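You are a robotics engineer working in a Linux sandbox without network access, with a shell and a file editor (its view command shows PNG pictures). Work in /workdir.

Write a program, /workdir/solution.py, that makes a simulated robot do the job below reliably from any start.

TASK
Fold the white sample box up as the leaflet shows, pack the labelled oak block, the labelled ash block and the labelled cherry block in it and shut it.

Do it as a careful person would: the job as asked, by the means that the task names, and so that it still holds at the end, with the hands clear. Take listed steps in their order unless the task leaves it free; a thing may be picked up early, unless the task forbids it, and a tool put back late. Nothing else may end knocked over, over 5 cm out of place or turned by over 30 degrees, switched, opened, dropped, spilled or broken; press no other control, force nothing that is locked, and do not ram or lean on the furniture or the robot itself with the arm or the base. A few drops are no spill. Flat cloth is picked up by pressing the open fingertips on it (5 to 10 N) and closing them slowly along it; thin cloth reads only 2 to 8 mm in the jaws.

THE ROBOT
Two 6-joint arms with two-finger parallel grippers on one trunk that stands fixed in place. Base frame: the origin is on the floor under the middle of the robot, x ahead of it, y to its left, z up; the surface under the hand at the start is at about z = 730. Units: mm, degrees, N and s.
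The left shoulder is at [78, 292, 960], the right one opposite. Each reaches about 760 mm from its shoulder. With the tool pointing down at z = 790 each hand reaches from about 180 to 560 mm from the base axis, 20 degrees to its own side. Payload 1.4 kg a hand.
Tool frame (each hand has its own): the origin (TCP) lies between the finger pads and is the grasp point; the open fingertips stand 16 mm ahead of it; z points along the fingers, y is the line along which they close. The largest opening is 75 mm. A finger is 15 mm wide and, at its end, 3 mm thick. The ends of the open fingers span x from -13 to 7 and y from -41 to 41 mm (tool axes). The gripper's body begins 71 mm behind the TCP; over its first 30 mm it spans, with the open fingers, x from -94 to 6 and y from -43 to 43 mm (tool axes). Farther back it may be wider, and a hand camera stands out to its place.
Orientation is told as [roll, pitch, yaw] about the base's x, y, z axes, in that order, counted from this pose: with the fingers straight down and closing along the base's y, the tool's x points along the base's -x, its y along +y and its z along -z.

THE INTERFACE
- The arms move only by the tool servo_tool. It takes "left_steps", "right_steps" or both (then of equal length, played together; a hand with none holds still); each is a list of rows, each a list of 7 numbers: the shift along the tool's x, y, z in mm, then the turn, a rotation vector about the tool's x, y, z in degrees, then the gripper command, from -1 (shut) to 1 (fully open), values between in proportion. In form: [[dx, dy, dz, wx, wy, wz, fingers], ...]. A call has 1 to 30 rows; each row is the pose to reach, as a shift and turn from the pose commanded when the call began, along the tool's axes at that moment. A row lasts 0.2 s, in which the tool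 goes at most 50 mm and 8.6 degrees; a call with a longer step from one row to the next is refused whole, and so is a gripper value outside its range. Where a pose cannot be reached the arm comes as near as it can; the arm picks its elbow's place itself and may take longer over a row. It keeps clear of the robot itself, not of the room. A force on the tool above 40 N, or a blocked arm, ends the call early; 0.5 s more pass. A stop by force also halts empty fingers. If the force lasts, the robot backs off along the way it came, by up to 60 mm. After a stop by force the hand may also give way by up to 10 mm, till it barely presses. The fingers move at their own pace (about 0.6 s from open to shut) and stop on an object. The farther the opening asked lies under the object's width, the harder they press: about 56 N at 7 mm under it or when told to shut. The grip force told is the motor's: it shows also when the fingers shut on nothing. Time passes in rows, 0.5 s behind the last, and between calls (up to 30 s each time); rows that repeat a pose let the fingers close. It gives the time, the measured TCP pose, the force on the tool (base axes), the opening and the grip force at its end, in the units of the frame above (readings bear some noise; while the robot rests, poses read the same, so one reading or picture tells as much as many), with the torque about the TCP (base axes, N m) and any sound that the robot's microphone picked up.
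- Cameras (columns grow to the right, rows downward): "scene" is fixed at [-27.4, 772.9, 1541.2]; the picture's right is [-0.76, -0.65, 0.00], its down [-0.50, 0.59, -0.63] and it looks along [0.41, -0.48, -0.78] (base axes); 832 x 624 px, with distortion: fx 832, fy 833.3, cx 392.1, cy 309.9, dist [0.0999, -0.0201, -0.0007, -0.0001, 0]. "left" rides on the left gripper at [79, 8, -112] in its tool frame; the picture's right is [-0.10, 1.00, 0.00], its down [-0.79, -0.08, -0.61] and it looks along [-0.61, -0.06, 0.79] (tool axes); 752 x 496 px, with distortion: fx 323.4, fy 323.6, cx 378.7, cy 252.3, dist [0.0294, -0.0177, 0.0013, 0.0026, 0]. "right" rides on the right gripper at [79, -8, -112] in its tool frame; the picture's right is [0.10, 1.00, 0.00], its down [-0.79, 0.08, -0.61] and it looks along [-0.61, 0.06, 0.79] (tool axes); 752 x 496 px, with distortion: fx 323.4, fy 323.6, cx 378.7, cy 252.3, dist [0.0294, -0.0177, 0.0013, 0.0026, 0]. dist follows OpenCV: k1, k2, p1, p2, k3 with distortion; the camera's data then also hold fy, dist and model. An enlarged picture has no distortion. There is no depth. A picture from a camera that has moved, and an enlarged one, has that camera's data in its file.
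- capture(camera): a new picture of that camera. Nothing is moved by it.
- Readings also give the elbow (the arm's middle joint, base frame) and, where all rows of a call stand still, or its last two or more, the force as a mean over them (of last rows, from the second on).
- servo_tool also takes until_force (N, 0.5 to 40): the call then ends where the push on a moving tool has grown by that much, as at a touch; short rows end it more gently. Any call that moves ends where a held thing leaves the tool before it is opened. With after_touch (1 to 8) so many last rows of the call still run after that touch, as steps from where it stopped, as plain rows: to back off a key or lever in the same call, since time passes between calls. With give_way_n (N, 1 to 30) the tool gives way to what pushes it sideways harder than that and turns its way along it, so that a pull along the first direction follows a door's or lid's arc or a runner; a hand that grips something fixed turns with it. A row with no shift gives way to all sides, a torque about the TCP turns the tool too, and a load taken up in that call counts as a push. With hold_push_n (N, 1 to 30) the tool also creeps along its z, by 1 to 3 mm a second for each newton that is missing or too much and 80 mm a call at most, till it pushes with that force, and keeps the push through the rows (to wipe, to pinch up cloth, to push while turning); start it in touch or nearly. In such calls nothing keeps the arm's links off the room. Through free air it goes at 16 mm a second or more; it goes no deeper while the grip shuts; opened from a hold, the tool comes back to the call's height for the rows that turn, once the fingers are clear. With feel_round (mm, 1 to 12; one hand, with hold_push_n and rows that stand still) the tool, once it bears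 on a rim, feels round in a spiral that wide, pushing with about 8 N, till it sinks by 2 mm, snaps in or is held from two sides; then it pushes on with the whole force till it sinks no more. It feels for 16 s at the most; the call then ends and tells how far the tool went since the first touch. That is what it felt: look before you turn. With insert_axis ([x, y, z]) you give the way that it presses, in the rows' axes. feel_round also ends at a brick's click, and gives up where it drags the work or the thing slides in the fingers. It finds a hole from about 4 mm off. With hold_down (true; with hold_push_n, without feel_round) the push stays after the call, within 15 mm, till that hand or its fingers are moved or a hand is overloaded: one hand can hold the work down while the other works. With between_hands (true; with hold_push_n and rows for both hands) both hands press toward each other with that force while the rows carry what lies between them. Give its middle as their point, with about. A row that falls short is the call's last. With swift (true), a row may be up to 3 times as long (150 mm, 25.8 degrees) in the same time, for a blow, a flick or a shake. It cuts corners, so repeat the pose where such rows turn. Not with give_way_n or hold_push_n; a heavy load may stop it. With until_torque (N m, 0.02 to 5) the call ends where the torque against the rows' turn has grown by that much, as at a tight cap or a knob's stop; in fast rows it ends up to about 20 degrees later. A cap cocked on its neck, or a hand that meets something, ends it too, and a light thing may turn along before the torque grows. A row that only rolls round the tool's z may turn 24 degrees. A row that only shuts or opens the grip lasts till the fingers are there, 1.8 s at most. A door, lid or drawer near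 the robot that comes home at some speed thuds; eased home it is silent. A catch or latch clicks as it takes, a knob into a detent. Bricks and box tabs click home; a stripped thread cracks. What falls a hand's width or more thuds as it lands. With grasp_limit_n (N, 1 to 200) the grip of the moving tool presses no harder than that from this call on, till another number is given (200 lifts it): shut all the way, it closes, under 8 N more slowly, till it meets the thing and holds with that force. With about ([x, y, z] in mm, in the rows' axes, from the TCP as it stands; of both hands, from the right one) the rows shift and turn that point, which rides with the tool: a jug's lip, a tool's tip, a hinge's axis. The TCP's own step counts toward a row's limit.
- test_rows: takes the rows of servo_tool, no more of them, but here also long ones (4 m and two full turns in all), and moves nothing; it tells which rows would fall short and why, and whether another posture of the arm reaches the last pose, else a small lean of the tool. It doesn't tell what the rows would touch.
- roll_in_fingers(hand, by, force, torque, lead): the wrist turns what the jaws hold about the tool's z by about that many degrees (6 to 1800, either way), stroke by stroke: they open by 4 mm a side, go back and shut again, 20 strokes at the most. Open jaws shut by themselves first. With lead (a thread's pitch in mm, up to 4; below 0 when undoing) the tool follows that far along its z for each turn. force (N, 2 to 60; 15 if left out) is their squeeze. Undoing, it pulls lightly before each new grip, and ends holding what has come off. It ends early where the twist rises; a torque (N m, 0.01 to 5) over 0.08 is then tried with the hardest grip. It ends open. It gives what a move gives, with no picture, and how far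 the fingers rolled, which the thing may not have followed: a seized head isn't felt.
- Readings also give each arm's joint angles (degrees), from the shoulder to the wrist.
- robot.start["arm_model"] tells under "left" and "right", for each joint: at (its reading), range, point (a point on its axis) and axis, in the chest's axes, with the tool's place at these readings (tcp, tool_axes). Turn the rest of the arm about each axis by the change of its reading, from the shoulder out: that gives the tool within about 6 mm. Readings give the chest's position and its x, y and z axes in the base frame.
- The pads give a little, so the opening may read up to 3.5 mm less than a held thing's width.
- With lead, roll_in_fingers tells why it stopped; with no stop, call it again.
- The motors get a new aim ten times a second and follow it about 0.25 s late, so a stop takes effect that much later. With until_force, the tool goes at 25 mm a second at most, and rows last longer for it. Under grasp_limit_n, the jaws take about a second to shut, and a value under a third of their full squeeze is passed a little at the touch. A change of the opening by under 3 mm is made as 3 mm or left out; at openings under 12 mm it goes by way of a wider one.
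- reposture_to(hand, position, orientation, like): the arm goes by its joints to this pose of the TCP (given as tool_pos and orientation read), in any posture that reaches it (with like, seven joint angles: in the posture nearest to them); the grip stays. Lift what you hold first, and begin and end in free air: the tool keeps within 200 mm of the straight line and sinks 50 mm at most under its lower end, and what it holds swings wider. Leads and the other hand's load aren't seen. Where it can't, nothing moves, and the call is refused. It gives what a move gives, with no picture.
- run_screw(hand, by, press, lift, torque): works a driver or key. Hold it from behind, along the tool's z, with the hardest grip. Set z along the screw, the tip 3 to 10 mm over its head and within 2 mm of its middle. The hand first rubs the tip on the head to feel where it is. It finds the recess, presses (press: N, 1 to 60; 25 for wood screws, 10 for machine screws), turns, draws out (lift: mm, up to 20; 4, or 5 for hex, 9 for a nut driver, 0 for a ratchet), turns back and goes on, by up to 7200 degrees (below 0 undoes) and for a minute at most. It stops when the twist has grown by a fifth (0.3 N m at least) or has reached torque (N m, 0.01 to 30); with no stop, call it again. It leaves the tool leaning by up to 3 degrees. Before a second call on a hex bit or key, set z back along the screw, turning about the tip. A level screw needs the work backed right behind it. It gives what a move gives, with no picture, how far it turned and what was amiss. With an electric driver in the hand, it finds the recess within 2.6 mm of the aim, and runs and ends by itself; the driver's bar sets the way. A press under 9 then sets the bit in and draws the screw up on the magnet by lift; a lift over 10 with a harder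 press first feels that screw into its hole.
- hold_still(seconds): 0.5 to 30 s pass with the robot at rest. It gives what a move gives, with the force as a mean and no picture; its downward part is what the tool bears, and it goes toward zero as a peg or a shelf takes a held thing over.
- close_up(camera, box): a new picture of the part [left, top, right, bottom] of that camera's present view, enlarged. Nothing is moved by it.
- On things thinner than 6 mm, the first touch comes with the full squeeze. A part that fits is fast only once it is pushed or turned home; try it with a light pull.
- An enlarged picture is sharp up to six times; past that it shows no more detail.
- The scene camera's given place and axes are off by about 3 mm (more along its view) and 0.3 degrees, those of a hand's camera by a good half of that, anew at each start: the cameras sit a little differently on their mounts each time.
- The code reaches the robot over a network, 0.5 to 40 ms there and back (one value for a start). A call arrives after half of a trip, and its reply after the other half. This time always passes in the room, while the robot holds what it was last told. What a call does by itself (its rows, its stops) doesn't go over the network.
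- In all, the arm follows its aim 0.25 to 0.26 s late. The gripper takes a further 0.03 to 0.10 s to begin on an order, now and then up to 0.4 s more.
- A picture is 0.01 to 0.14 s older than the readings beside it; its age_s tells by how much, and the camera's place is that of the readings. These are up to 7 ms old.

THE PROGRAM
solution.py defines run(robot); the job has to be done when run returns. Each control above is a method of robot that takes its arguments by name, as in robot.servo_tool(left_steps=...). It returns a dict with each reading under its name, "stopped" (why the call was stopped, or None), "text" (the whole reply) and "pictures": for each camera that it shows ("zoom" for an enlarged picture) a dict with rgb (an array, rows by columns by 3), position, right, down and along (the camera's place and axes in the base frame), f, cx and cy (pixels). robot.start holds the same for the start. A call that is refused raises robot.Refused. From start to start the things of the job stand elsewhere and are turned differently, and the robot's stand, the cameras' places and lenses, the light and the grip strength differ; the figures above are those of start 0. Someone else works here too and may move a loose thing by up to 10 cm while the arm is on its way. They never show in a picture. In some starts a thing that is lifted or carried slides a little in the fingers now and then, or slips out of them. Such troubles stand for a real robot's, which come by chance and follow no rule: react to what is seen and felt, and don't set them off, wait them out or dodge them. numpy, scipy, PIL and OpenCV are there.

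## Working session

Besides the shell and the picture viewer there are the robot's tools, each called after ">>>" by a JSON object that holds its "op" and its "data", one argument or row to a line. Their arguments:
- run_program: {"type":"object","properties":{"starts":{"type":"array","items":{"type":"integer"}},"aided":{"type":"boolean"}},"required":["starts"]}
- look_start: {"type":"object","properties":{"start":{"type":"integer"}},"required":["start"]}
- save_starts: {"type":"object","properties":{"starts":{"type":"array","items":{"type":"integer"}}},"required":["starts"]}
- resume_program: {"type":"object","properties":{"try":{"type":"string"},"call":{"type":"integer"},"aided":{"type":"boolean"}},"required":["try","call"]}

Start 0 reads:
time: 0.0
left_tool_pos: [286.7, 175.8, 993.8]
left_orientation: [0.3, -0.8, -0.1]
left_force: [-0.6, 0.0, 0.7]
left_ft_torque: [0.0, 0.03, 0.06]
left_opening: 75.0
left_grasp_force: 0.1
left_joint angles: [25.0, 5.1, 0.0, 96.0, 78.3, 90.6, 24.9]
left_elbow: [99.0, 282.2, 1222.9]
right_tool_pos: [325.8, -77.3, 943.7]
right_orientation: [0.2, -0.7, 0.3]
right_force: [0.2, 0.2, 0.8]
right_ft_torque: [-0.02, -0.01, 0.0]
right_opening: 75.0
right_grasp_force: 0.0
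right_joint angles: [35.8, 23.9, 0.0, 83.7, 71.7, 90.2, 35.5]
right_elbow: [163.0, -225.8, 1201.0]
chest position: [-0.2, 0.2, 959.9]
chest axes: [[1.0, -0.0002, 0.0], [0.0002, 1.0, 0.0], [0.0, 0.0, 1.0]]
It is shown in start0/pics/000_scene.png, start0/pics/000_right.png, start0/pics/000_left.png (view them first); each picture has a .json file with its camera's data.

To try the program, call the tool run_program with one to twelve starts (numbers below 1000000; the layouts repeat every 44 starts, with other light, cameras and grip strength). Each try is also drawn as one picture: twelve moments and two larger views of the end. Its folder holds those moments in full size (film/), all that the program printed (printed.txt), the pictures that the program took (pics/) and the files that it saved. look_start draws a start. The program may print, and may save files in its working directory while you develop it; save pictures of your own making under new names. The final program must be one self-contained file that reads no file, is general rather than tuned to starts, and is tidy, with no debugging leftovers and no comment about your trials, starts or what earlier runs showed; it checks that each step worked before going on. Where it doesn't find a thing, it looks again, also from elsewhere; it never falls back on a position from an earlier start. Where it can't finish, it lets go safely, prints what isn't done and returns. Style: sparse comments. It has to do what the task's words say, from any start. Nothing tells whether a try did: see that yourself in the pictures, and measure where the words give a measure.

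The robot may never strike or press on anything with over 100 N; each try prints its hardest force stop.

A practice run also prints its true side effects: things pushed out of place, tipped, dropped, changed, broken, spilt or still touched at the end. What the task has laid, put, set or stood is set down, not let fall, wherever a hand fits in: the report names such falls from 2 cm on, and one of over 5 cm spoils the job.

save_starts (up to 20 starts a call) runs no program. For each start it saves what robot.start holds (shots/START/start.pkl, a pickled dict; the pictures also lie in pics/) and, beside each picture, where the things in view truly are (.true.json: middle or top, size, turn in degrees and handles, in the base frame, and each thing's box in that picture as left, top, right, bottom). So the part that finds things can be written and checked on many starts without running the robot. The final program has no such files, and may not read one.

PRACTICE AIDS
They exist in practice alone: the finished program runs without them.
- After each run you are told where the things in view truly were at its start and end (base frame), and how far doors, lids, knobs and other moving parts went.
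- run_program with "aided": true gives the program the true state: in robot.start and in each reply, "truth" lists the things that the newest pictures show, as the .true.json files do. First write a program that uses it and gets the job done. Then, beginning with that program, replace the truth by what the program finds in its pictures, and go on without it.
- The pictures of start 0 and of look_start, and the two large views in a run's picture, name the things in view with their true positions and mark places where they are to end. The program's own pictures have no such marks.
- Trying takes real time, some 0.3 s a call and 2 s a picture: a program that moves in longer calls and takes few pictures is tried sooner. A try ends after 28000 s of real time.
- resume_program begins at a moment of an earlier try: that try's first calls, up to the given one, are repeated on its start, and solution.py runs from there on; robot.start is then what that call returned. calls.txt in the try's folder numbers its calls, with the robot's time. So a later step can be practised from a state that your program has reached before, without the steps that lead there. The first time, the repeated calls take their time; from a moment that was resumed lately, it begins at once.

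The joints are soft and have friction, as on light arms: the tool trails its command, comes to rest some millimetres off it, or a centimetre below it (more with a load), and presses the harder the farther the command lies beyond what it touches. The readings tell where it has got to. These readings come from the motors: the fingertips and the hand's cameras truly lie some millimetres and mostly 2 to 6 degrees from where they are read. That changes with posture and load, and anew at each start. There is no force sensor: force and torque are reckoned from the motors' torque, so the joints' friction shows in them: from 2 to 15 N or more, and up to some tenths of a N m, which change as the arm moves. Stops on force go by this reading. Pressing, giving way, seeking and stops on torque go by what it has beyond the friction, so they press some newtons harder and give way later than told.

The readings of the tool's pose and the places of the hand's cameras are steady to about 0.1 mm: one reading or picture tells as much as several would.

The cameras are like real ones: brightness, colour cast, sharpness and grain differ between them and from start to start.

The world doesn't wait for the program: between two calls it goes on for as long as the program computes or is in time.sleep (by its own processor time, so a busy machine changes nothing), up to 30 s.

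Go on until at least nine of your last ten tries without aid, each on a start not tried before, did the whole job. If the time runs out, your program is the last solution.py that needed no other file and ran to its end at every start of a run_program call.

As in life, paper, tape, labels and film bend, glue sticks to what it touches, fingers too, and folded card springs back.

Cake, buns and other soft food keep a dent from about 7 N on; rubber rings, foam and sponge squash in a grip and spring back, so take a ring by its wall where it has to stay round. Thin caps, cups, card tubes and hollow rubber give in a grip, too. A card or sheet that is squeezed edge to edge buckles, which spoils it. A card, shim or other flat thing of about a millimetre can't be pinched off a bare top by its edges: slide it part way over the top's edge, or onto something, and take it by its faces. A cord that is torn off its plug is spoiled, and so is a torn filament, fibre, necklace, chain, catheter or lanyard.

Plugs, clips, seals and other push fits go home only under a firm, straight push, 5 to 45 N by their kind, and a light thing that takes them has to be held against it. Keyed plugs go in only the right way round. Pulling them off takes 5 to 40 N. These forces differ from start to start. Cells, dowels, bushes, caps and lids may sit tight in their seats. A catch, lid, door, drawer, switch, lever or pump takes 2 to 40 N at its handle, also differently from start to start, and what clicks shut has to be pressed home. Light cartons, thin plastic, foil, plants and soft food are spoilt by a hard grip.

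```bash
cd /workdir; ls -laR . | head -50; cat start0/pics/*.json; nproc; free -g; python3 -c "import numpy, scipy, cv2, PIL; print(numpy.__version__, scipy.__version__, cv2.__version__, PIL.__version__)"; python3 --version
```

```text
.:
total 16
drwxr-xr-x  4 agent agent 4096 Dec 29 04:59 .
drwxr-xr-x 22 root  root  4096 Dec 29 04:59 ..
drwxr-xr-x  2 agent agent 4096 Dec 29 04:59 pics
drwxr-xr-x  3 agent agent 4096 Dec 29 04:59 start0

./pics:
total 8
drwxr-xr-x 2 agent agent 4096 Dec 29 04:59 .
drwxr-xr-x 4 agent agent 4096 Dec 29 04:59 ..

./start0:
total 12
drwxr-xr-x 3 agent agent 4096 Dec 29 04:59 .
drwxr-xr-x 4 agent agent 4096 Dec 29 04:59 ..
drwxr-xr-x 2 agent agent 4096 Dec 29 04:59 pics

./start0/pics:
total 1668
drwxr-xr-x 2 agent agent   4096 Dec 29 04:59 .
drwxr-xr-x 3 agent agent   4096 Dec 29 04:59 ..
-rw-r--r-- 1 agent agent    274 Jan  1  1970 000_left.json
-rw-r--r-- 1 agent agent 469443 Jan  1  1970 000_left.png
-rw-r--r-- 1 agent agent    273 Jan  1  1970 000_right.json
-rw-r--r-- 1 agent agent 464546 Jan  1  1970 000_right.png
-rw-r--r-- 1 agent agent    277 Jan  1  1970 000_scene.json
-rw-r--r-- 1 agent agent 745572 Jan  1  1970 000_scene.png
{"position": [206.2, 185.2, 1105.5], "right": [0.1006, 0.9949, 0.0068], "down": [0.7784, -0.083, 0.6222], "along": [0.6196, -0.0573, -0.7828], "f": 323.4, "cx": 378.7, "cy": 252.3, "fy": 323.6, "dist": [0.0294, -0.0177, 0.0013, 0.0026, 0], "model": "radial", "age_s": 0.125}{"position": [245.4, -86.4, 1054.2], "right": [-0.1027, 0.9947, 0.003], "down": [0.7787, 0.0786, 0.6224], "along": [0.6188, 0.0662, -0.7827], "f": 323.4, "cx": 378.7, "cy": 252.3, "fy": 323.6, "dist": [0.0294, -0.0177, 0.0013, 0.0026, 0], "model": "radial", "age_s": 0.109}{"position": [-27.4, 772.9, 1541.2], "right": [-0.7599, -0.6501, 0.0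], "down": [-0.5048, 0.5901, -0.6301], "along": [0.4096, -0.4788, -0.7765], "f": 832.0, "cx": 392.1, "cy": 309.9, "fy": 833.3, "dist": [0.0999, -0.0201, -0.0007, -0.0001, 0], "model": "radial", "age_s": 0.104}2
               total        used        free      shared  buff/cache   available
Mem:               3           0           3           0           0           3
Swap:              0           0           0
2.3.5 1.16.1 4.12.0 12.3.0
Python 3.13.15
```

View /workdir/start0/pics/000_scene.png

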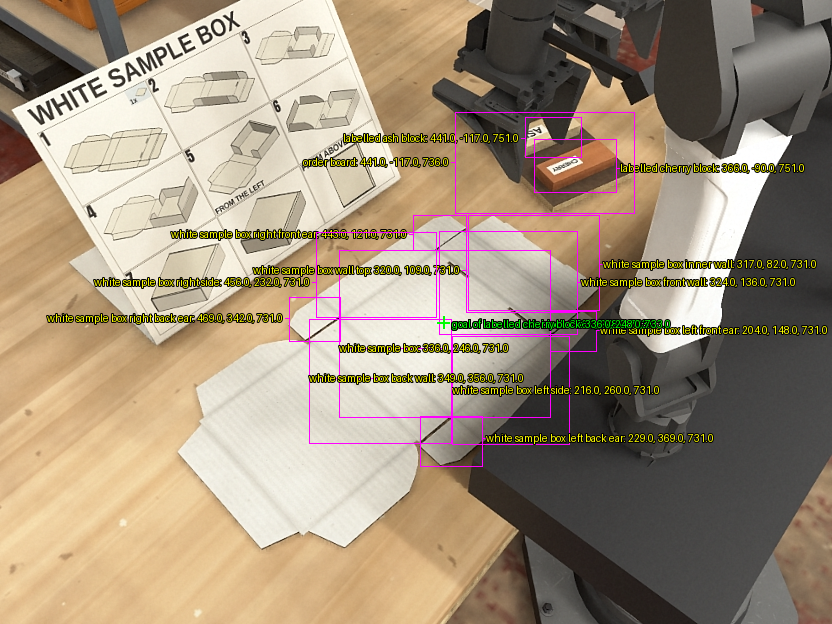

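View /workdir/start0/pics/000_right.png

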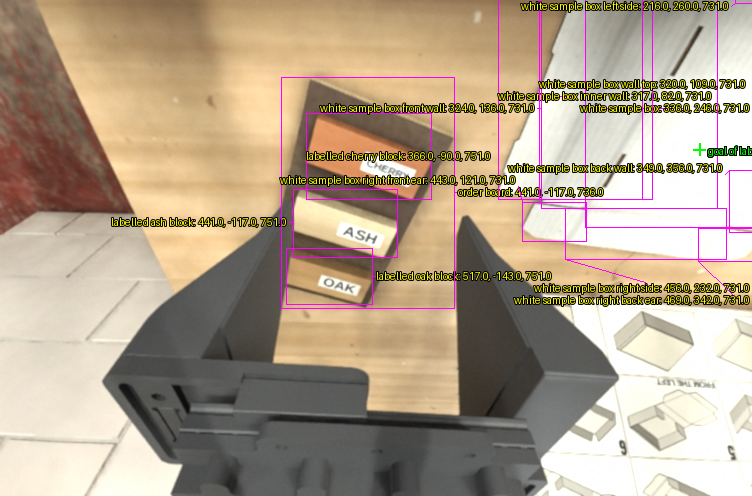

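View /workdir/start0/pics/000_left.png

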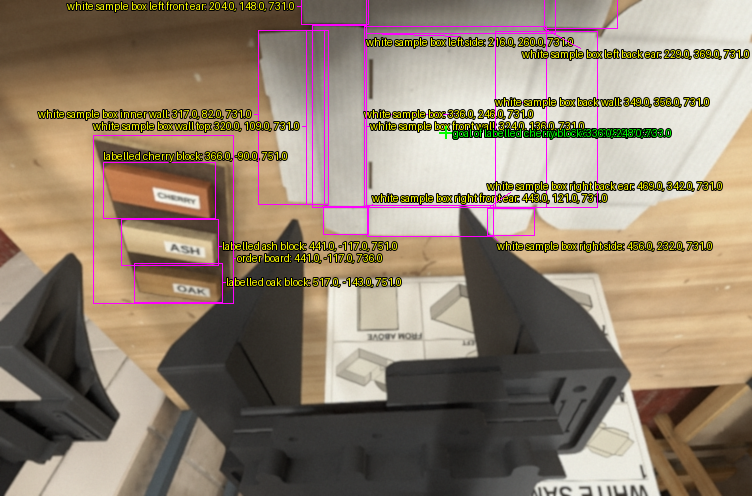

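>>> {"op": "save_starts", "data": {
  "starts": [0,1,2,3,4,5,6,7,8,9,10,11,12,13,14,15,16,17,18,19]
}}

```text
shots/0: start.pkl, pics/000_scene.true.json, pics/000_right.true.json, pics/000_left.true.json
shots/1: start.pkl, pics/000_scene.true.json, pics/000_right.true.json, pics/000_left.true.json
shots/2: start.pkl, pics/000_scene.true.json, pics/000_right.true.json, pics/000_left.true.json
shots/3: start.pkl, pics/000_scene.true.json, pics/000_right.true.json, pics/000_left.true.json
shots/4: start.pkl, pics/000_scene.true.json, pics/000_right.true.json, pics/000_left.true.json
shots/5: start.pkl, pics/000_scene.true.json, pics/000_right.true.json, pics/000_left.true.json
shots/6: start.pkl, pics/000_scene.true.json, pics/000_right.true.json, pics/000_left.true.json
shots/7: start.pkl, pics/000_scene.true.json, pics/000_right.true.json, pics/000_left.true.json
shots/8: start.pkl, pics/000_scene.true.json, pics/000_right.true.json, pics/000_left.true.json
shots/9: start.pkl, pics/000_scene.true.json, pics/000_right.true.json, pics/000_left.true.json
shots/10: start.pkl, pics/000_scene.true.json, pics/000_right.true.json, pics/000_left.true.json
shots/11: start.pkl, pics/000_scene.true.json, pics/000_right.true.json, pics/000_left.true.json
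shots/12: start.pkl, pics/000_scene.true.json, pics/000_right.true.json, pics/000_left.true.json
shots/13: start.pkl, pics/000_scene.true.json, pics/000_right.true.json, pics/000_left.true.json
shots/14: start.pkl, pics/000_scene.true.json, pics/000_right.true.json, pics/000_left.true.json
shots/15: start.pkl, pics/000_scene.true.json, pics/000_right.true.json, pics/000_left.true.json
shots/16: start.pkl, pics/000_scene.true.json, pics/000_right.true.json, pics/000_left.true.json
shots/17: start.pkl, pics/000_scene.true.json, pics/000_right.true.json, pics/000_left.true.json
shots/18: start.pkl, pics/000_scene.true.json, pics/000_right.true.json, pics/000_left.true.json
shots/19: start.pkl, pics/000_scene.true.json, pics/000_right.true.json, pics/000_left.true.json
```

```bash
cd /workdir; ls -R shots/0; cat shots/0/pics/000_scene.true.json; echo; python3 -c "
import pickle
d=pickle.load(open('shots/0/start.pkl','rb'))
for k,v in d.items():
    if k=='pictures':
        for c,p in v.items(): print(c,{a:(b if a!='rgb' else b.shape) for a,b in p.items()})
    else: print(k,':',v)
"
```

```text
shots/0:
pics
start.pkl

shots/0/pics:
000_left.json
000_left.png
000_left.true.json
000_right.json
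000_right.png
000_right.true.json
000_scene.json
000_scene.png
000_scene.true.json
{"time_s": 0.0, "things": [{"name": "white sample box", "centre": [336.0, 246.0, 731.0], "size": [193.0, 173.0, 3.0], "yaw": -7.0, "tilt": 0, "foot_top_z": [730.0, 733.0], "box": [339, 250, 550, 417]}, {"name": "labelled oak block", "centre": [517.0, -143.0, 751.0], "size": [110.0, 42.0, 18.0], "yaw": 71.0, "tilt": 0, "foot_top_z": [742.0, 760.0]}, {"name": "white sample box inside", "top": [336.0, 248.0, 733.0], "size": [166.0, 136.0], "yaw": -7.0}, {"name": "labelled ash block", "centre": [441.0, -117.0, 751.0], "size": [110.0, 42.0, 18.0], "yaw": 71.0, "tilt": 0, "foot_top_z": [742.0, 760.0], "box": [525, 117, 581, 157]}, {"name": "labelled cherry block", "centre": [366.0, -90.0, 751.0], "size": [110.0, 42.0, 18.0], "yaw": 71.0, "tilt": 0, "foot_top_z": [742.0, 760.0], "box": [534, 139, 616, 192]}, {"name": "order board", "centre": [441.0, -117.0, 736.0], "size": [140.0, 250.0, 12.0], "yaw": 71.0, "tilt": 0, "foot_top_z": [730.0, 742.0], "box": [455, 112, 634, 213]}, {"name": "white sample box inner wall", "centre": [317.0, 82.0, 731.0], "handles": [[315.0, 67.0, 731.0]], "moves": "turns", "axis": [-0.99, 0.11, 0.0], "pivot": [320.0, 106.0, 731.0], "now": 0.0, "shut_open": [90.0, 0.0], "box": [468, 215, 599, 310]}, {"name": "white sample box front wall", "centre": [324.0, 136.0, 731.0], "moves": "turns", "axis": [-0.99, 0.11, 0.0], "pivot": [326.0, 160.0, 731.0], "now": -0.0, "shut_open": [90.0, 0.0], "box": [439, 231, 577, 334]}, {"name": "white sample box wall top", "centre": [320.0, 109.0, 731.0], "moves": "turns", "axis": [-0.99, 0.11, 0.0], "pivot": [321.0, 112.0, 731.0], "now": -0.0, "shut_open": [90.0, 0.0], "box": [466, 231, 577, 312]}, {"name": "white sample box left front ear",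 "centre": [204.0, 148.0, 731.0], "handles": [[211.0, 125.0, 731.0]], "moves": "turns", "axis": [-0.99, 0.11, 0.0], "pivot": [206.0, 177.0, 731.0], "now": -0.0, "shut_open": [90.0, 0.0], "box": [550, 311, 596, 351]}, {"name": "white sample box left side", "centre": [216.0, 260.0, 731.0], "moves": "turns", "axis": [0.11, 0.99, 0.0], "pivot": [240.0, 257.0, 731.0], "now": 0.0, "shut_open": [90.0, 0.0], "box": [452, 336, 569, 444]}, {"name": "white sample box right front ear", "centre": [443.0, 121.0, 731.0], "handles": [[436.0, 99.0, 731.0]], "moves": "turns", "axis": [-0.99, 0.11, 0.0], "pivot": [447.0, 150.0, 731.0], "now": -0.0, "shut_open": [90.0, 0.0], "box": [413, 215, 466, 250]}, {"name": "white sample box right side", "centre": [456.0, 232.0, 731.0], "moves": "turns", "axis": [-0.11, -0.99, 0.0], "pivot": [432.0, 235.0, 731.0], "now": 0.0, "shut_open": [90.0, 0.0], "box": [316, 232, 436, 317]}, {"name": "white sample box back wall", "centre": [349.0, 356.0, 731.0], "moves": "turns", "axis": [0.99, -0.11, 0.0], "pivot": [346.0, 332.0, 731.0], "now": -0.0, "shut_open": [90.0, 0.0], "box": [309, 319, 451, 443]}, {"name": "white sample box left back ear", "centre": [229.0, 369.0, 731.0], "handles": [[241.0, 389.0, 731.0]], "moves": "turns", "axis": [0.99, -0.11, 0.0], "pivot": [225.0, 343.0, 731.0], "now": 0.0, "shut_open": [90.0, 0.0], "box": [420, 416, 482, 466]}, {"name": "white sample box right back ear", "centre": [469.0, 342.0, 731.0], "handles": [[467.0, 363.0, 731.0]], "moves": "turns", "axis": [0.99, -0.11, 0.0], "pivot": [466.0, 315.0, 731.0], "now": 0.0, "shut_open": [90.0, 0.0], "box": [289, 297, 340, 341]}]}
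stopped : None
text : time: 0.0
left_tool_pos: [286.7, 175.8, 993.8]
left_orientation: [0.3, -0.8, -0.1]
left_force: [-0.6, 0.0, 0.7]
left_ft_torque: [0.0, 0.03, 0.06]
left_opening: 75.0
left_grasp_force: 0.1
left_joint angles: [25.0, 5.1, 0.0, 96.0, 78.3, 90.6, 24.9]
left_elbow: [99.0, 282.2, 1222.9]
right_tool_pos: [325.8, -77.3, 943.7]
right_orientation: [0.2, -0.7, 0.3]
right_force: [0.2, 0.2, 0.8]
right_ft_torque: [-0.02, -0.01, 0.0]
right_opening: 75.0
right_grasp_force: 0.0
right_joint angles: [35.8, 23.9, 0.0, 83.7, 71.7, 90.2, 35.5]
right_elbow: [163.0, -225.8, 1201.0]
chest position: [-0.2, 0.2, 959.9]
chest axes: [[1.0, -0.0002, 0.0], [0.0002, 1.0, 0.0], [0.0, 0.0, 1.0]]
time : 0.0
left_tool_pos : [286.7, 175.8, 993.8]
left_orientation : [0.3, -0.8, -0.1]
left_force : [-0.6, 0.0, 0.7]
left_ft_torque : [0.0, 0.03, 0.06]
left_opening : 75.0
left_grasp_force : 0.1
left_joint angles : [25.0, 5.1, 0.0, 96.0, 78.3, 90.6, 24.9]
left_elbow : [99.0, 282.2, 1222.9]
right_tool_pos : [325.8, -77.3, 943.7]
right_orientation : [0.2, -0.7, 0.3]
right_force : [0.2, 0.2, 0.8]
right_ft_torque : [-0.02, -0.01, 0.0]
right_opening : 75.0
right_grasp_force : 0.0
right_joint angles : [35.8, 23.9, 0.0, 83.7, 71.7, 90.2, 35.5]
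right_elbow : [163.0, -225.8, 1201.0]
chest position : [-0.2, 0.2, 959.9]
chest axes : [[1.0, -0.0002, 0.0], [0.0002, 1.0, 0.0], [0.0, 0.0, 1.0]]
scene {'position': array([ -27.4,  772.9, 1541.2]), 'right': array([-0.7599, -0.6501,  0.    ]), 'down': array([-0.5048,  0.5901, -0.6301]), 'along': array([ 0.4096, -0.4788, -0.7765]), 'f': 832.0, 'cx': 392.1, 'cy': 309.9, 'fy': 833.3, 'dist': array([ 0.0999, -0.0201, -0.0007, -0.0001,  0.    ]), 'model': 'radial', 'age_s': 0.104, 'rgb': (624, 832, 3)}
right {'position': array([ 245.4,  -86.4, 1054.2]), 'right': array([-0.1027,  0.9947,  0.003 ]), 'down': array([0.7787, 0.0786, 0.6224]), 'along': array([ 0.6188,  0.0662, -0.7827]), 'f': 323.4, 'cx': 378.7, 'cy': 252.3, 'fy': 323.6, 'dist': array([ 0.0294, -0.0177,  0.0013,  0.0026,  0.    ]), 'model': 'radial', 'age_s': 0.109, 'rgb': (496, 752, 3)}
left {'position': array([ 206.2,  185.2, 1105.5]), 'right': array([0.1006, 0.9949, 0.0068]), 'down': array([ 0.7784, -0.083 ,  0.6222]), 'along': array([ 0.6196, -0.0573, -0.7828]), 'f': 323.4, 'cx': 378.7, 'cy': 252.3, 'fy': 323.6, 'dist': array([ 0.0294, -0.0177,  0.0013,  0.0026,  0.    ]), 'model': 'radial', 'age_s': 0.125, 'rgb': (496, 752, 3)}
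arm_model : {'left': {'at': [24.99, 5.07, 0.0, 96.01, 78.34, 90.59, 24.85], 'range': [[-148.0, 173.0], [-88.0, 118.0], [0.0, 0.0], [2.0, 175.0], [-88.0, 88.0], [2.0, 178.0], [-118.0, 118.0]], 'point': [[60.0, 300.0, -40.9], [78.1, 291.5, 0.0], [78.1, 291.5, 0.0], [99.3, 281.7, 263.0], [327.6, 175.2, 274.8], [364.1, 158.2, 201.2], [328.8, 175.1, 165.5]], 'axis': [[0.0, 0.0, -1.0], [0.4225, 0.9064, 0.0], [0.0, 0.0, 0.0], [0.4225, 0.9064, 0.0], [0.4225, 0.9064, 0.0], [0.9063, -0.4225, 0.0101], [-0.0135, -0.005, 0.9999]], 'slides': [False, False, False, False, False, False, False], 'tcp': [286.6, 175.9, 33.9], 'tool_axes': [[-0.9999, 0.0024, -0.0134], [0.0023, 1.0, 0.005], [0.0135, 0.005, -0.9999]]}, 'right': {'at': [35.83, 23.9, 0.0, 83.71, 71.67, 90.23, 35.5], 'range': [[-148.0, 173.0], [-88.0, 118.0], [0.0, 0.0], [2.0, 175.0], [-88.0, 88.0], [2.0, 178.0], [-118.0, 118.0]], 'point': [[60.0, -300.0, -40.9], [76.2, -288.3, 0.0], [76.2, -288.3, 0.0], [162.9, -225.6, 241.4], [367.0, -78.3, 224.4], [399.7, -54.7, 150.9], [368.2, -77.6, 115.1]], 'axis': [[0.0, 0.0, 1.0], [-0.5855, 0.8107, 0.0], [0.0, 0.0, 0.0], [-0.5855, 0.8107, 0.0], [-0.5855, 0.8107, 0.0], [-0.8106, -0.5854, -0.0126], [0.0126, 0.0041, -0.9999]], 'slides': [False, False, False, False, False, False, False], 'tcp': [325.8, -77.3, -16.4], 'tool_axes': [[-0.9999, -0.0058, -0.0126], [-0.0058, 1.0, 0.004], [0.0126, 0.0041, -0.9999]]}}
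```

>>> {"op": "save_starts", "data": {
  "starts": [20,21,22,23,24,25,26,27,28,29,30,31,32,33,34,35,36,37,38,39]
}}

```text
shots/20: start.pkl, pics/000_scene.true.json, pics/000_right.true.json, pics/000_left.true.json
shots/21: start.pkl, pics/000_scene.true.json, pics/000_right.true.json, pics/000_left.true.json
shots/22: start.pkl, pics/000_scene.true.json, pics/000_right.true.json, pics/000_left.true.json
shots/23: start.pkl, pics/000_scene.true.json, pics/000_right.true.json, pics/000_left.true.json
shots/24: start.pkl, pics/000_scene.true.json, pics/000_right.true.json, pics/000_left.true.json
shots/25: start.pkl, pics/000_scene.true.json, pics/000_right.true.json, pics/000_left.true.json
shots/26: start.pkl, pics/000_scene.true.json, pics/000_right.true.json, pics/000_left.true.json
shots/27: start.pkl, pics/000_scene.true.json, pics/000_right.true.json, pics/000_left.true.json
shots/28: start.pkl, pics/000_scene.true.json, pics/000_right.true.json, pics/000_left.true.json
shots/29: start.pkl, pics/000_scene.true.json, pics/000_right.true.json, pics/000_left.true.json
shots/30: start.pkl, pics/000_scene.true.json, pics/000_right.true.json, pics/000_left.true.json
shots/31: start.pkl, pics/000_scene.true.json, pics/000_right.true.json, pics/000_left.true.json
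shots/32: start.pkl, pics/000_scene.true.json, pics/000_right.true.json, pics/000_left.true.json
shots/33: start.pkl, pics/000_scene.true.json, pics/000_right.true.json, pics/000_left.true.json
shots/34: start.pkl, pics/000_scene.true.json, pics/000_right.true.json, pics/000_left.true.json
shots/35: start.pkl, pics/000_scene.true.json, pics/000_right.true.json, pics/000_left.true.json
shots/36: start.pkl, pics/000_scene.true.json, pics/000_right.true.json, pics/000_left.true.json
shots/37: start.pkl, pics/000_scene.true.json, pics/000_right.true.json, pics/000_left.true.json
shots/38: start.pkl, pics/000_scene.true.json, pics/000_right.true.json, pics/000_left.true.json
shots/39: start.pkl, pics/000_scene.true.json, pics/000_right.true.json, pics/000_left.true.json
```

>>> {"op": "save_starts", "data": {
  "starts": [40,41,42,43]
}}

```text
shots/40: start.pkl, pics/000_scene.true.json, pics/000_right.true.json, pics/000_left.true.json
shots/41: start.pkl, pics/000_scene.true.json, pics/000_right.true.json, pics/000_left.true.json
shots/42: start.pkl, pics/000_scene.true.json, pics/000_right.true.json, pics/000_left.true.json
shots/43: start.pkl, pics/000_scene.true.json, pics/000_right.true.json, pics/000_left.true.json
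```

```bash
cd /workdir; mkdir -p tools view; cat > tools/summ.py <<'E'
import json,pickle,numpy as np
for s in range(44):
    T={}
    for c in ['scene','left','right']:
        for t in json.load(open(f'shots/{s}/pics/000_{c}.true.json'))['things']:
            T.setdefault(t['name'],t)
    d=pickle.load(open(f'shots/{s}/start.pkl','rb'))
    b=T['white sample box']
    o=T.get('order board')
    print(s,'box',b['centre'],b['size'],b['yaw'],'| board',o['centre'],o['size'],o['yaw'],'| L',d['left_tool_pos'],'R',d['right_tool_pos'],'sc',d['pictures']['scene']['position'])
    print('     ',[(k.replace('labelled ','').replace(' block',''),v['centre'],v['size'],v['yaw']) for k,v in T.items() if 'block' in k], [k for k in T if 'block' not in k and 'sample box' not in k and 'board' not in k])
E
python3 tools/summ.py
python3 -c "
import pickle,numpy as np
from PIL import Image
for k in range(4):
    W=Image.new('RGB',(624*3,468*4))
    for i in range(12):
        s=k*12+i
        if s>43: break
        d=pickle.load(open(f'shots/{s}/start.pkl','rb'))
        W.paste(Image.fromarray(d['pictures']['scene']['rgb']).resize((624,468)),((i%3)*624,(i//3)*468))
    W.save(f'view/m{k}.jpg',quality=88)
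"
```

```text
0 box [336.0, 246.0, 731.0] [193.0, 173.0, 3.0] -7.0 | board [441.0, -117.0, 736.0] [140.0, 250.0, 12.0] 71.0 | L [286.7, 175.8, 993.8] R [325.8, -77.3, 943.7] sc [ -27.4  772.9 1541.2]
      [('oak', [517.0, -143.0, 751.0], [110.0, 42.0, 18.0], 71.0), ('ash', [441.0, -117.0, 751.0], [110.0, 42.0, 18.0], 71.0), ('cherry', [366.0, -90.0, 751.0], [110.0, 42.0, 18.0], 71.0)] []
1 box [307.0, 78.0, 731.0] [193.0, 173.0, 3.0] -8.0 | board [434.0, -264.0, 736.0] [140.0, 250.0, 12.0] 38.0 | L [274.5, 15.1, 943.5] R [314.3, -238.7, 1018.7] sc [ 118.8  740.4 1456.7]
      [('oak', [484.0, -327.0, 751.0], [110.0, 42.0, 18.0], 38.0), ('ash', [434.0, -264.0, 751.0], [110.0, 42.0, 18.0], 38.0), ('cherry', [385.0, -201.0, 751.0], [110.0, 42.0, 18.0], 38.0)] []
2 box [312.0, 55.0, 731.0] [193.0, 173.0, 3.0] 20.0 | board [425.0, -241.0, 736.0] [140.0, 250.0, 12.0] -100.0 | L [274.1, 24.1, 943.9] R [307.6, -248.2, 969.2] sc [ 171.3  744.3 1456.9]
      [('oak', [346.0, -227.0, 751.0], [110.0, 42.0, 18.0], -100.0), ('ash', [425.0, -241.0, 751.0], [110.0, 42.0, 18.0], -100.0), ('cherry', [504.0, -254.0, 751.0], [110.0, 42.0, 18.0], -100.0)] []
3 box [356.0, 238.0, 731.0] [193.0, 173.0, 3.0] 0.0 | board [250.0, -111.0, 736.0] [140.0, 250.0, 12.0] 180.0 | L [312.4, 242.1, 1011.2] R [264.7, -63.9, 990.9] sc [ 115.5  915.8 1445.9]
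      [('oak', [250.0, -31.0, 751.0], [110.0, 42.0, 18.0], 180.0), ('ash', [250.0, -111.0, 751.0], [110.0, 42.0, 18.0], 180.0), ('cherry', [250.0, -191.0, 751.0], [110.0, 42.0, 18.0], 180.0)] []Traceback (most recent call last):
  File "/workdir/tools/summ.py", line 10, in <module>
    print(s,'box',b['centre'],b['size'],b['yaw'],'| board',o['centre'],o['size'],o['yaw'],'| L',d['left_tool_pos'],'R',d['right_tool_pos'],'sc',d['pictures']['scene']['position'])
                                                           ~^^^^^^^^^^
TypeError: 'NoneType' object is not subscriptable
```

View /workdir/view/m0.jpg

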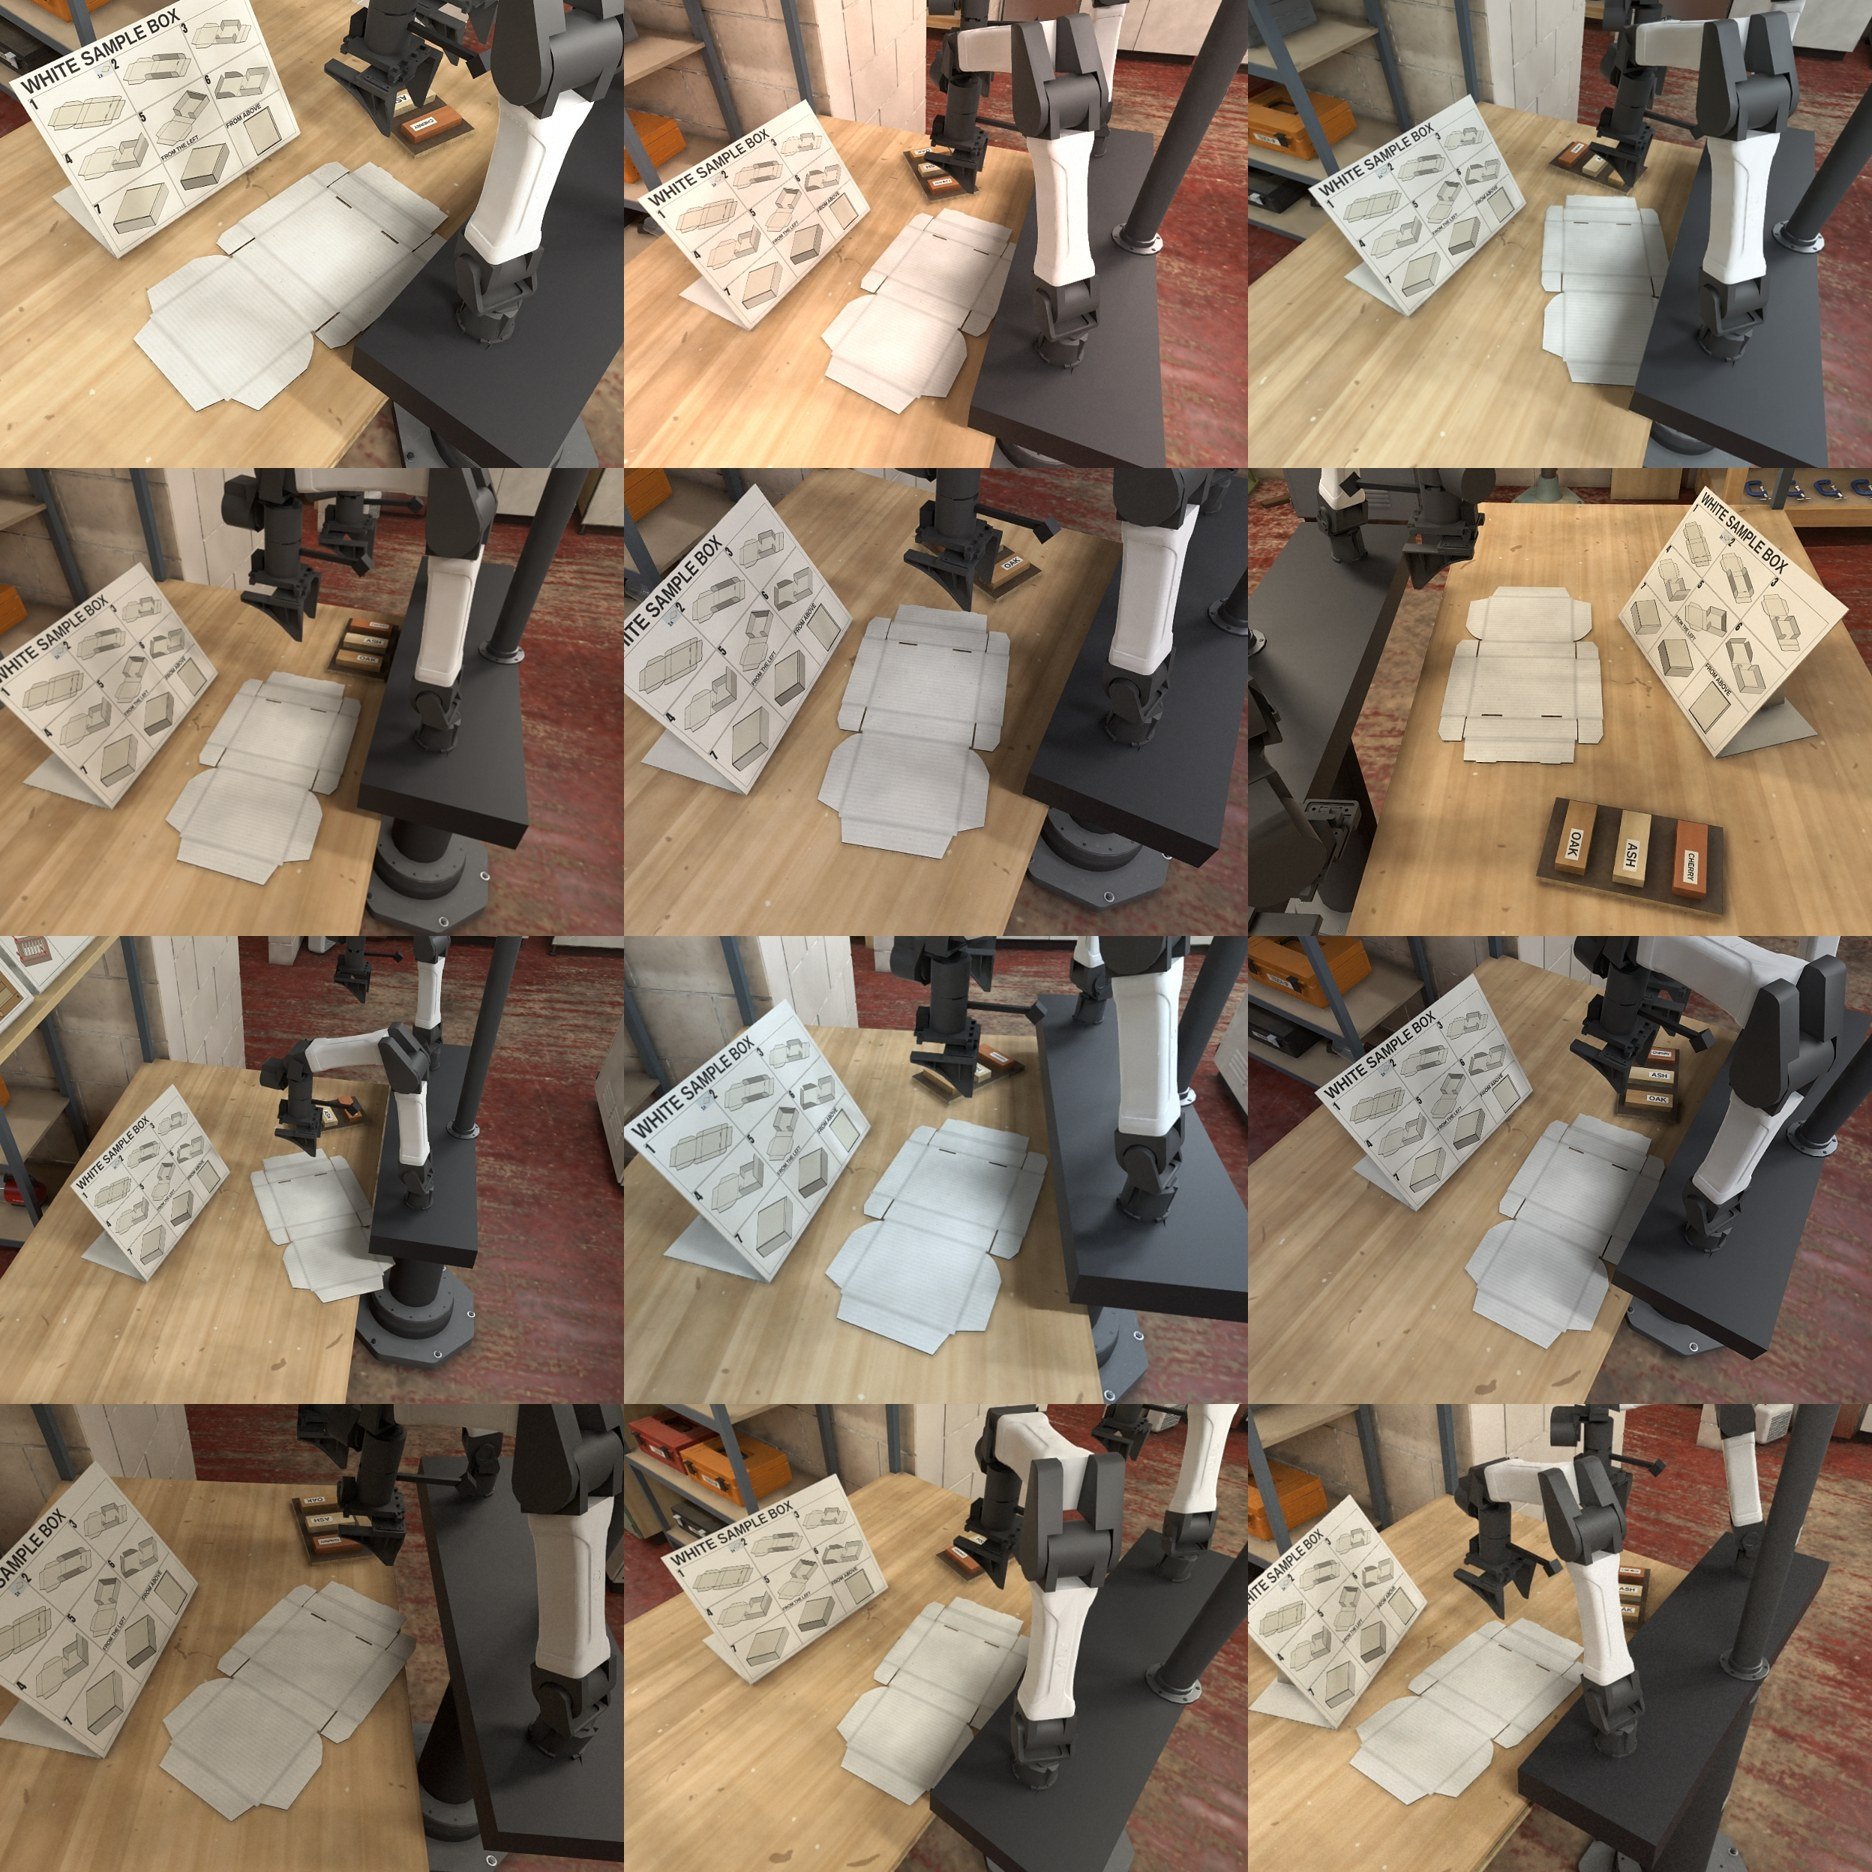

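```bash
cd /workdir; cat > tools/summ.py <<'E'
import json,pickle,numpy as np
names=set()
for s in range(44):
    T={}
    for c in ['scene','left','right']:
        for t in json.load(open(f'shots/{s}/pics/000_{c}.true.json'))['things']:
            T.setdefault(t['name'],t)
    names|=set(T)
    d=pickle.load(open(f'shots/{s}/start.pkl','rb'))
    b=T['white sample box']
    o=T.get('order board',{'centre':None,'yaw':None})
    print(s,'box',b['centre'],b['size'][:2],b['yaw'],'| brd',o['centre'],o['yaw'],'| sc',d['pictures']['scene']['position'].round(), [(k[9:12],[int(x) for x in v['centre'][:2]]) for k,v in T.items() if 'block' in k], d['chest position'])
print(names)
E
python3 tools/summ.py | sed 's/\.0//g'
cat > solution.py <<'E'
import numpy as np, pickle
def run(robot):
    r=robot.close_up(camera='scene',box=[0,0,416,350])
    for i,b in enumerate([[30,110,190,200],[120,50,280,140],[220,10,380,100],[70,170,230,260],[170,110,330,200],[250,70,410,160],[110,230,270,330],[190,170,350,270],[270,130,410,230]]):
        r=robot.close_up(camera='scene',box=b)
    for b in [[170,300,440,560],[280,200,620,470],[400,200,620,350]]:
        r=robot.close_up(camera='scene',box=b)
    print(r['text'])
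    print([m for m in dir(robot) if not m.startswith('_')])
E
```

```text
0 box [336, 246, 731] [193, 173] -7 | brd [441, -117, 736] 71 | sc [ -27.  773. 1541.] [('oak', [517, -143]), ('ash', [441, -117]), ('che', [366, -90])] [-0.2, 0.2, 959.9]
1 box [307, 78, 731] [193, 173] -8 | brd [434, -264, 736] 38 | sc [ 119.  740. 1457.] [('oak', [484, -327]), ('ash', [434, -264]), ('che', [385, -201])] [0, -0.1, 960]
2 box [312, 55, 731] [193, 173] 20 | brd [425, -241, 736] -100 | sc [ 171.  744. 1457.] [('oak', [346, -227]), ('ash', [425, -241]), ('che', [504, -254])] [-0.1, -0.1, 960]
3 box [356, 238, 731] [193, 173] 0 | brd [250, -111, 736] 180 | sc [ 116.  916. 1446.] [('oak', [250, -31]), ('ash', [250, -111]), ('che', [250, -191])] [-0.2, -0.1, 960]
4 box [402, 246, 731] [193, 173] 16 | brd None None | sc [ 130.  851. 1525.] [('oak', [376, -82]), ('ash', [449, -115]), ('che', [522, -148])] [0.1, -0.1, 959.9]
5 box [422, 60, 731] [193, 173] 0 | brd None None | sc [ 491. -815. 1511.] [('oak', [519, -283]), ('ash', [597, -298]), ('che', [676, -312])] [-0, 0.1, 960]
6 box [337, 215, 731] [193, 173] 27 | brd None None | sc [ 154. 1452. 1996.] [('oak', [423, -101]), ('ash', [353, -139]), ('che', [282, -176])] [0.1, 0.1, 959.9]
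7 box [324, 151, 731] [193, 173] -16 | brd [322, -242, 736] 135 | sc [ 320.  843. 1393.] [('oak', [379, -186]), ('ash', [322, -242]), ('che', [265, -298])] [-0.2, -0.1, 960.2]
8 box [311, 240, 731] [193, 173] 4 | brd [309, -119, 736] -160 | sc [ 117.  749. 1582.] [('oak', [283, -43]), ('ash', [309, -119]), ('che', [336, -194])] [0.1, -0.1, 960]
9 box [383, 70, 731] [193, 173] -33 | brd [366, -321, 736] 14 | sc [ 392.  685. 1482.] [('oak', [385, -399]), ('ash', [366, -321]), ('che', [347, -243])] [-0, 0.1, 960]
10 box [338, 111, 731] [193, 173] 10 | brd None None | sc [  -3.  658. 1530.] [('oak', [480, -332]), ('ash', [500, -255]), ('che', [521, -177])] [-0.1, -0.1, 959.9]
11 box [392, 182, 731] [193, 173] -3 | brd [323, -207, 736] -157 | sc [-231.  957. 1691.] [('oak', [292, -133]), ('ash', [323, -207]), ('che', [354, -280])] [0.1, -0, 959.8]
12 box [424, 129, 731] [193, 173] -4 | brd [477, -242, 736] -75 | sc [ 145.  536. 1647.] [('oak', [399, -262]), ('ash', [477, -242]), ('che', [554, -222])] [0, 0, 959.9]
13 box [468, 112, 731] [193, 173] -8 | brd [500, -238, 736] 157 | sc [ 447.  833. 1344.] [('oak', [532, -164]), ('ash', [500, -238]), ('che', [469, -311])] [0.1, -0.1, 960]
14 box [465, 184, 731] [193, 173] -15 | brd [490, -110, 736] 105 | sc [ 279.  967. 1860.] [('oak', [567, -89]), ('ash', [490, -110]), ('che', [413, -131])] [0, -0.1, 960]
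15 box [312, 142, 731] [193, 173] 32 | brd [426, -213, 736] -97 | sc [  -3.   56. 2150.] [('oak', [347, -204]), ('ash', [426, -213]), ('che', [506, -222])] [0, 0, 960]
16 box [502, 134, 731] [193, 173] 4 | brd None None | sc [-521.  997. 1902.] [('oak', [493, -286]), ('ash', [572, -276]), ('che', [652, -266])] [-0, -0.1, 960]
17 box [469, 211, 731] [193, 173] 22 | brd [669, -116, 736] 66 | sc [ 197.  890. 1448.] [('oak', [742, -149]), ('ash', [669, -116]), ('che', [596, -84])] [-0.1, 0, 959.9]
18 box [379, 123, 731] [193, 173] -6 | brd [486, -252, 736] 165 | sc [-158.  991. 1543.] [('oak', [507, -174]), ('ash', [486, -252]), ('che', [465, -329])] [-0.1, -0, 960]
19 box [326, 117, 731] [193, 173] 36 | brd [409, -261, 736] -17 | sc [ 136.   19. 1851.] [('oak', [386, -337]), ('ash', [409, -261]), ('che', [433, -184])] [0.1, -0.2, 960.1]
20 box [384, 238, 731] [193, 173] 5 | brd None None | sc [-124.  756. 1453.] [('oak', [434, -90]), ('ash', [477, -157]), ('che', [521, -223])] [0.1, 0.1, 960]
21 box [424, 157, 731] [193, 173] -21 | brd None None | sc [ 322.  612. 1676.] [('oak', [501, -263]), ('ash', [556, -205]), ('che', [611, -147])] [0.1, 0.1, 960.1]
22 box [422, 121, 731] [193, 173] 35 | brd [437, -274, 736] -103 | sc [ 304.  853. 1417.] [('oak', [359, -256]), ('ash', [437, -274]), ('che', [515, -292])] [-0.2, 0.1, 959.9]
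23 box [525, 127, 731] [193, 173] 18 | brd [482, -251, 736] -68 | sc [ 292.  634. 1602.] [('oak', [407, -281]), ('ash', [482, -251]), ('che', [556, -221])] [0.1, -0, 960]
24 box [406, 96, 731] [193, 173] 9 | brd None None | sc [ 294.  789. 1430.] [('oak', [556, -279]), ('ash', [601, -213]), ('che', [645, -146])] [-0, -0.1, 959.9]
25 box [432, 138, 731] [193, 173] -6 | brd [566, -218, 736] -130 | sc [ 158.  760. 1456.] [('oak', [505, -166]), ('ash', [566, -218]), ('che', [628, -269])] [-0.1, 0.1, 959.9]
26 box [493, 233, 731] [193, 173] -5 | brd None None | sc [ -10. 1088. 1627.] [('oak', [675, -79]), ('ash', [647, -154]), ('che', [619, -228])] [-0.1, 0.2, 960]
27 box [486, 216, 731] [193, 173] -8 | brd None None | sc [-110. -448. 1634.] [('oak', [394, -117]), ('ash', [472, -100]), ('che', [551, -84])] [-0.1, -0.1, 960]
28 box [350, 113, 731] [193, 173] 29 | brd [305, -164, 736] -121 | sc [ 179. -767. 1075.] [('oak', [236, -123]), ('ash', [305, -164]), ('che', [374, -205])] [-0.1, 0, 960.1]
29 box [377, 130, 731] [193, 173] -12 | brd [352, -165, 736] 92 | sc [  16.  836. 1319.] [('oak', [432, -162]), ('ash', [352, -165]), ('che', [272, -167])] [-0, -0.1, 960.2]
30 box [281, 143, 731] [193, 173] 33 | brd [406, -158, 736] -73 | sc [-100e+00  7.580e+02  1.515e+03] [('oak', [330, -181]), ('ash', [406, -158]), ('che', [483, -134])] [0.1, -0, 960]
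31 box [397, 64, 731] [193, 173] -20 | brd [580, -260, 736] -153 | sc [ 351.  664. 1592.] [('oak', [544, -189]), ('ash', [580, -260]), ('che', [616, -332])] [-0.1, 0.1, 960]
32 box [484, 106, 731] [193, 173] 10 | brd [443, -252, 736] 160 | sc [ 220.  812. 1361.] [('oak', [470, -177]), ('ash', [443, -252]), ('che', [416, -328])] [0, 0.1, 960.1]
33 box [347, 243, 731] [193, 173] -17 | brd None None | sc [ -99.  799. 1436.] [('oak', [458, -194]), ('ash', [388, -156]), ('che', [317, -118])] [-0, 0.1, 959.9]
34 box [367, 235, 731] [193, 173] -1 | brd None None | sc [  57.  818. 1473.] [('oak', [445, -156]), ('ash', [525, -159]), ('che', [605, -161])] [0, -0.1, 960]
35 box [278, 134, 731] [193, 173] 27 | brd [275, -248, 736] -132 | sc [-268.  688. 1914.] [('oak', [216, -195]), ('ash', [275, -248]), ('che', [335, -302])] [0.2, 0.1, 959.9]
36 box [493, 214, 731] [193, 173] 5 | brd None None | sc [ 414.  820. 1544.] [('oak', [510, -85]), ('ash', [550, -154]), ('che', [590, -223])] [0.3, 0, 960]
37 box [410, 167, 731] [193, 173] 21 | brd [330, -118, 736] -85 | sc [  43.  807. 1477.] [('oak', [251, -125]), ('ash', [330, -118]), ('che', [410, -110])] [-0.1, 0, 960.1]
38 box [425, 49, 731] [193, 173] -2 | brd None None | sc [ 159.  557. 1570.] [('oak', [425, -282]), ('ash', [504, -294]), ('che', [583, -305])] [-0.1, 0, 960]
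39 box [476, 171, 731] [193, 173] -16 | brd None None | sc [ 430. -760. 1555.] [('oak', [532, -310]), ('ash', [532, -230]), ('che', [531, -150])] [0.2, -0.2, 959.8]
40 box [467, 226, 731] [193, 173] -11 | brd [634, -140, 736] -24 | sc [ 233.  723. 1576.] [('oak', [601, -213]), ('ash', [634, -140]), ('che', [667, -67])] [-0, -0.1, 959.9]
41 box [458, 119, 731] [193, 173] 7 | brd None None | sc [ 283.  826. 1411.] [('oak', [520, -187]), ('ash', [590, -148]), ('che', [660, -110])] [-0.2, -0, 960]
42 box [391, 199, 731] [193, 173] -4 | brd [442, -174, 736] -21 | sc [ 378.  825. 1486.] [('oak', [413, -248]), ('ash', [442, -174]), ('che', [471, -99])] [-0.1, 0.3, 960.1]
43 box [385, 279, 731] [193, 173] 19 | brd [363, -111, 736] -129 | sc [  14. 1220. 1614.] [('oak', [301, -61]), ('ash', [363, -111]), ('che', [425, -161])] [-0, 0.1, 960.1]
{'labelled cherry block', 'white sample box right side', 'white sample box back wall', 'order board', 'white sample box right front ear', 'white sample box right back ear', 'labelled ash block', 'labelled oak block', 'white sample box front wall', 'white sample box left front ear', 'white sample box', 'white sample box wall top', 'white sample box left back ear', 'white sample box lid', 'white sample box left lid wing', 'white sample box left side', 'white sample box inner wall', 'white sample box inside'}
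```

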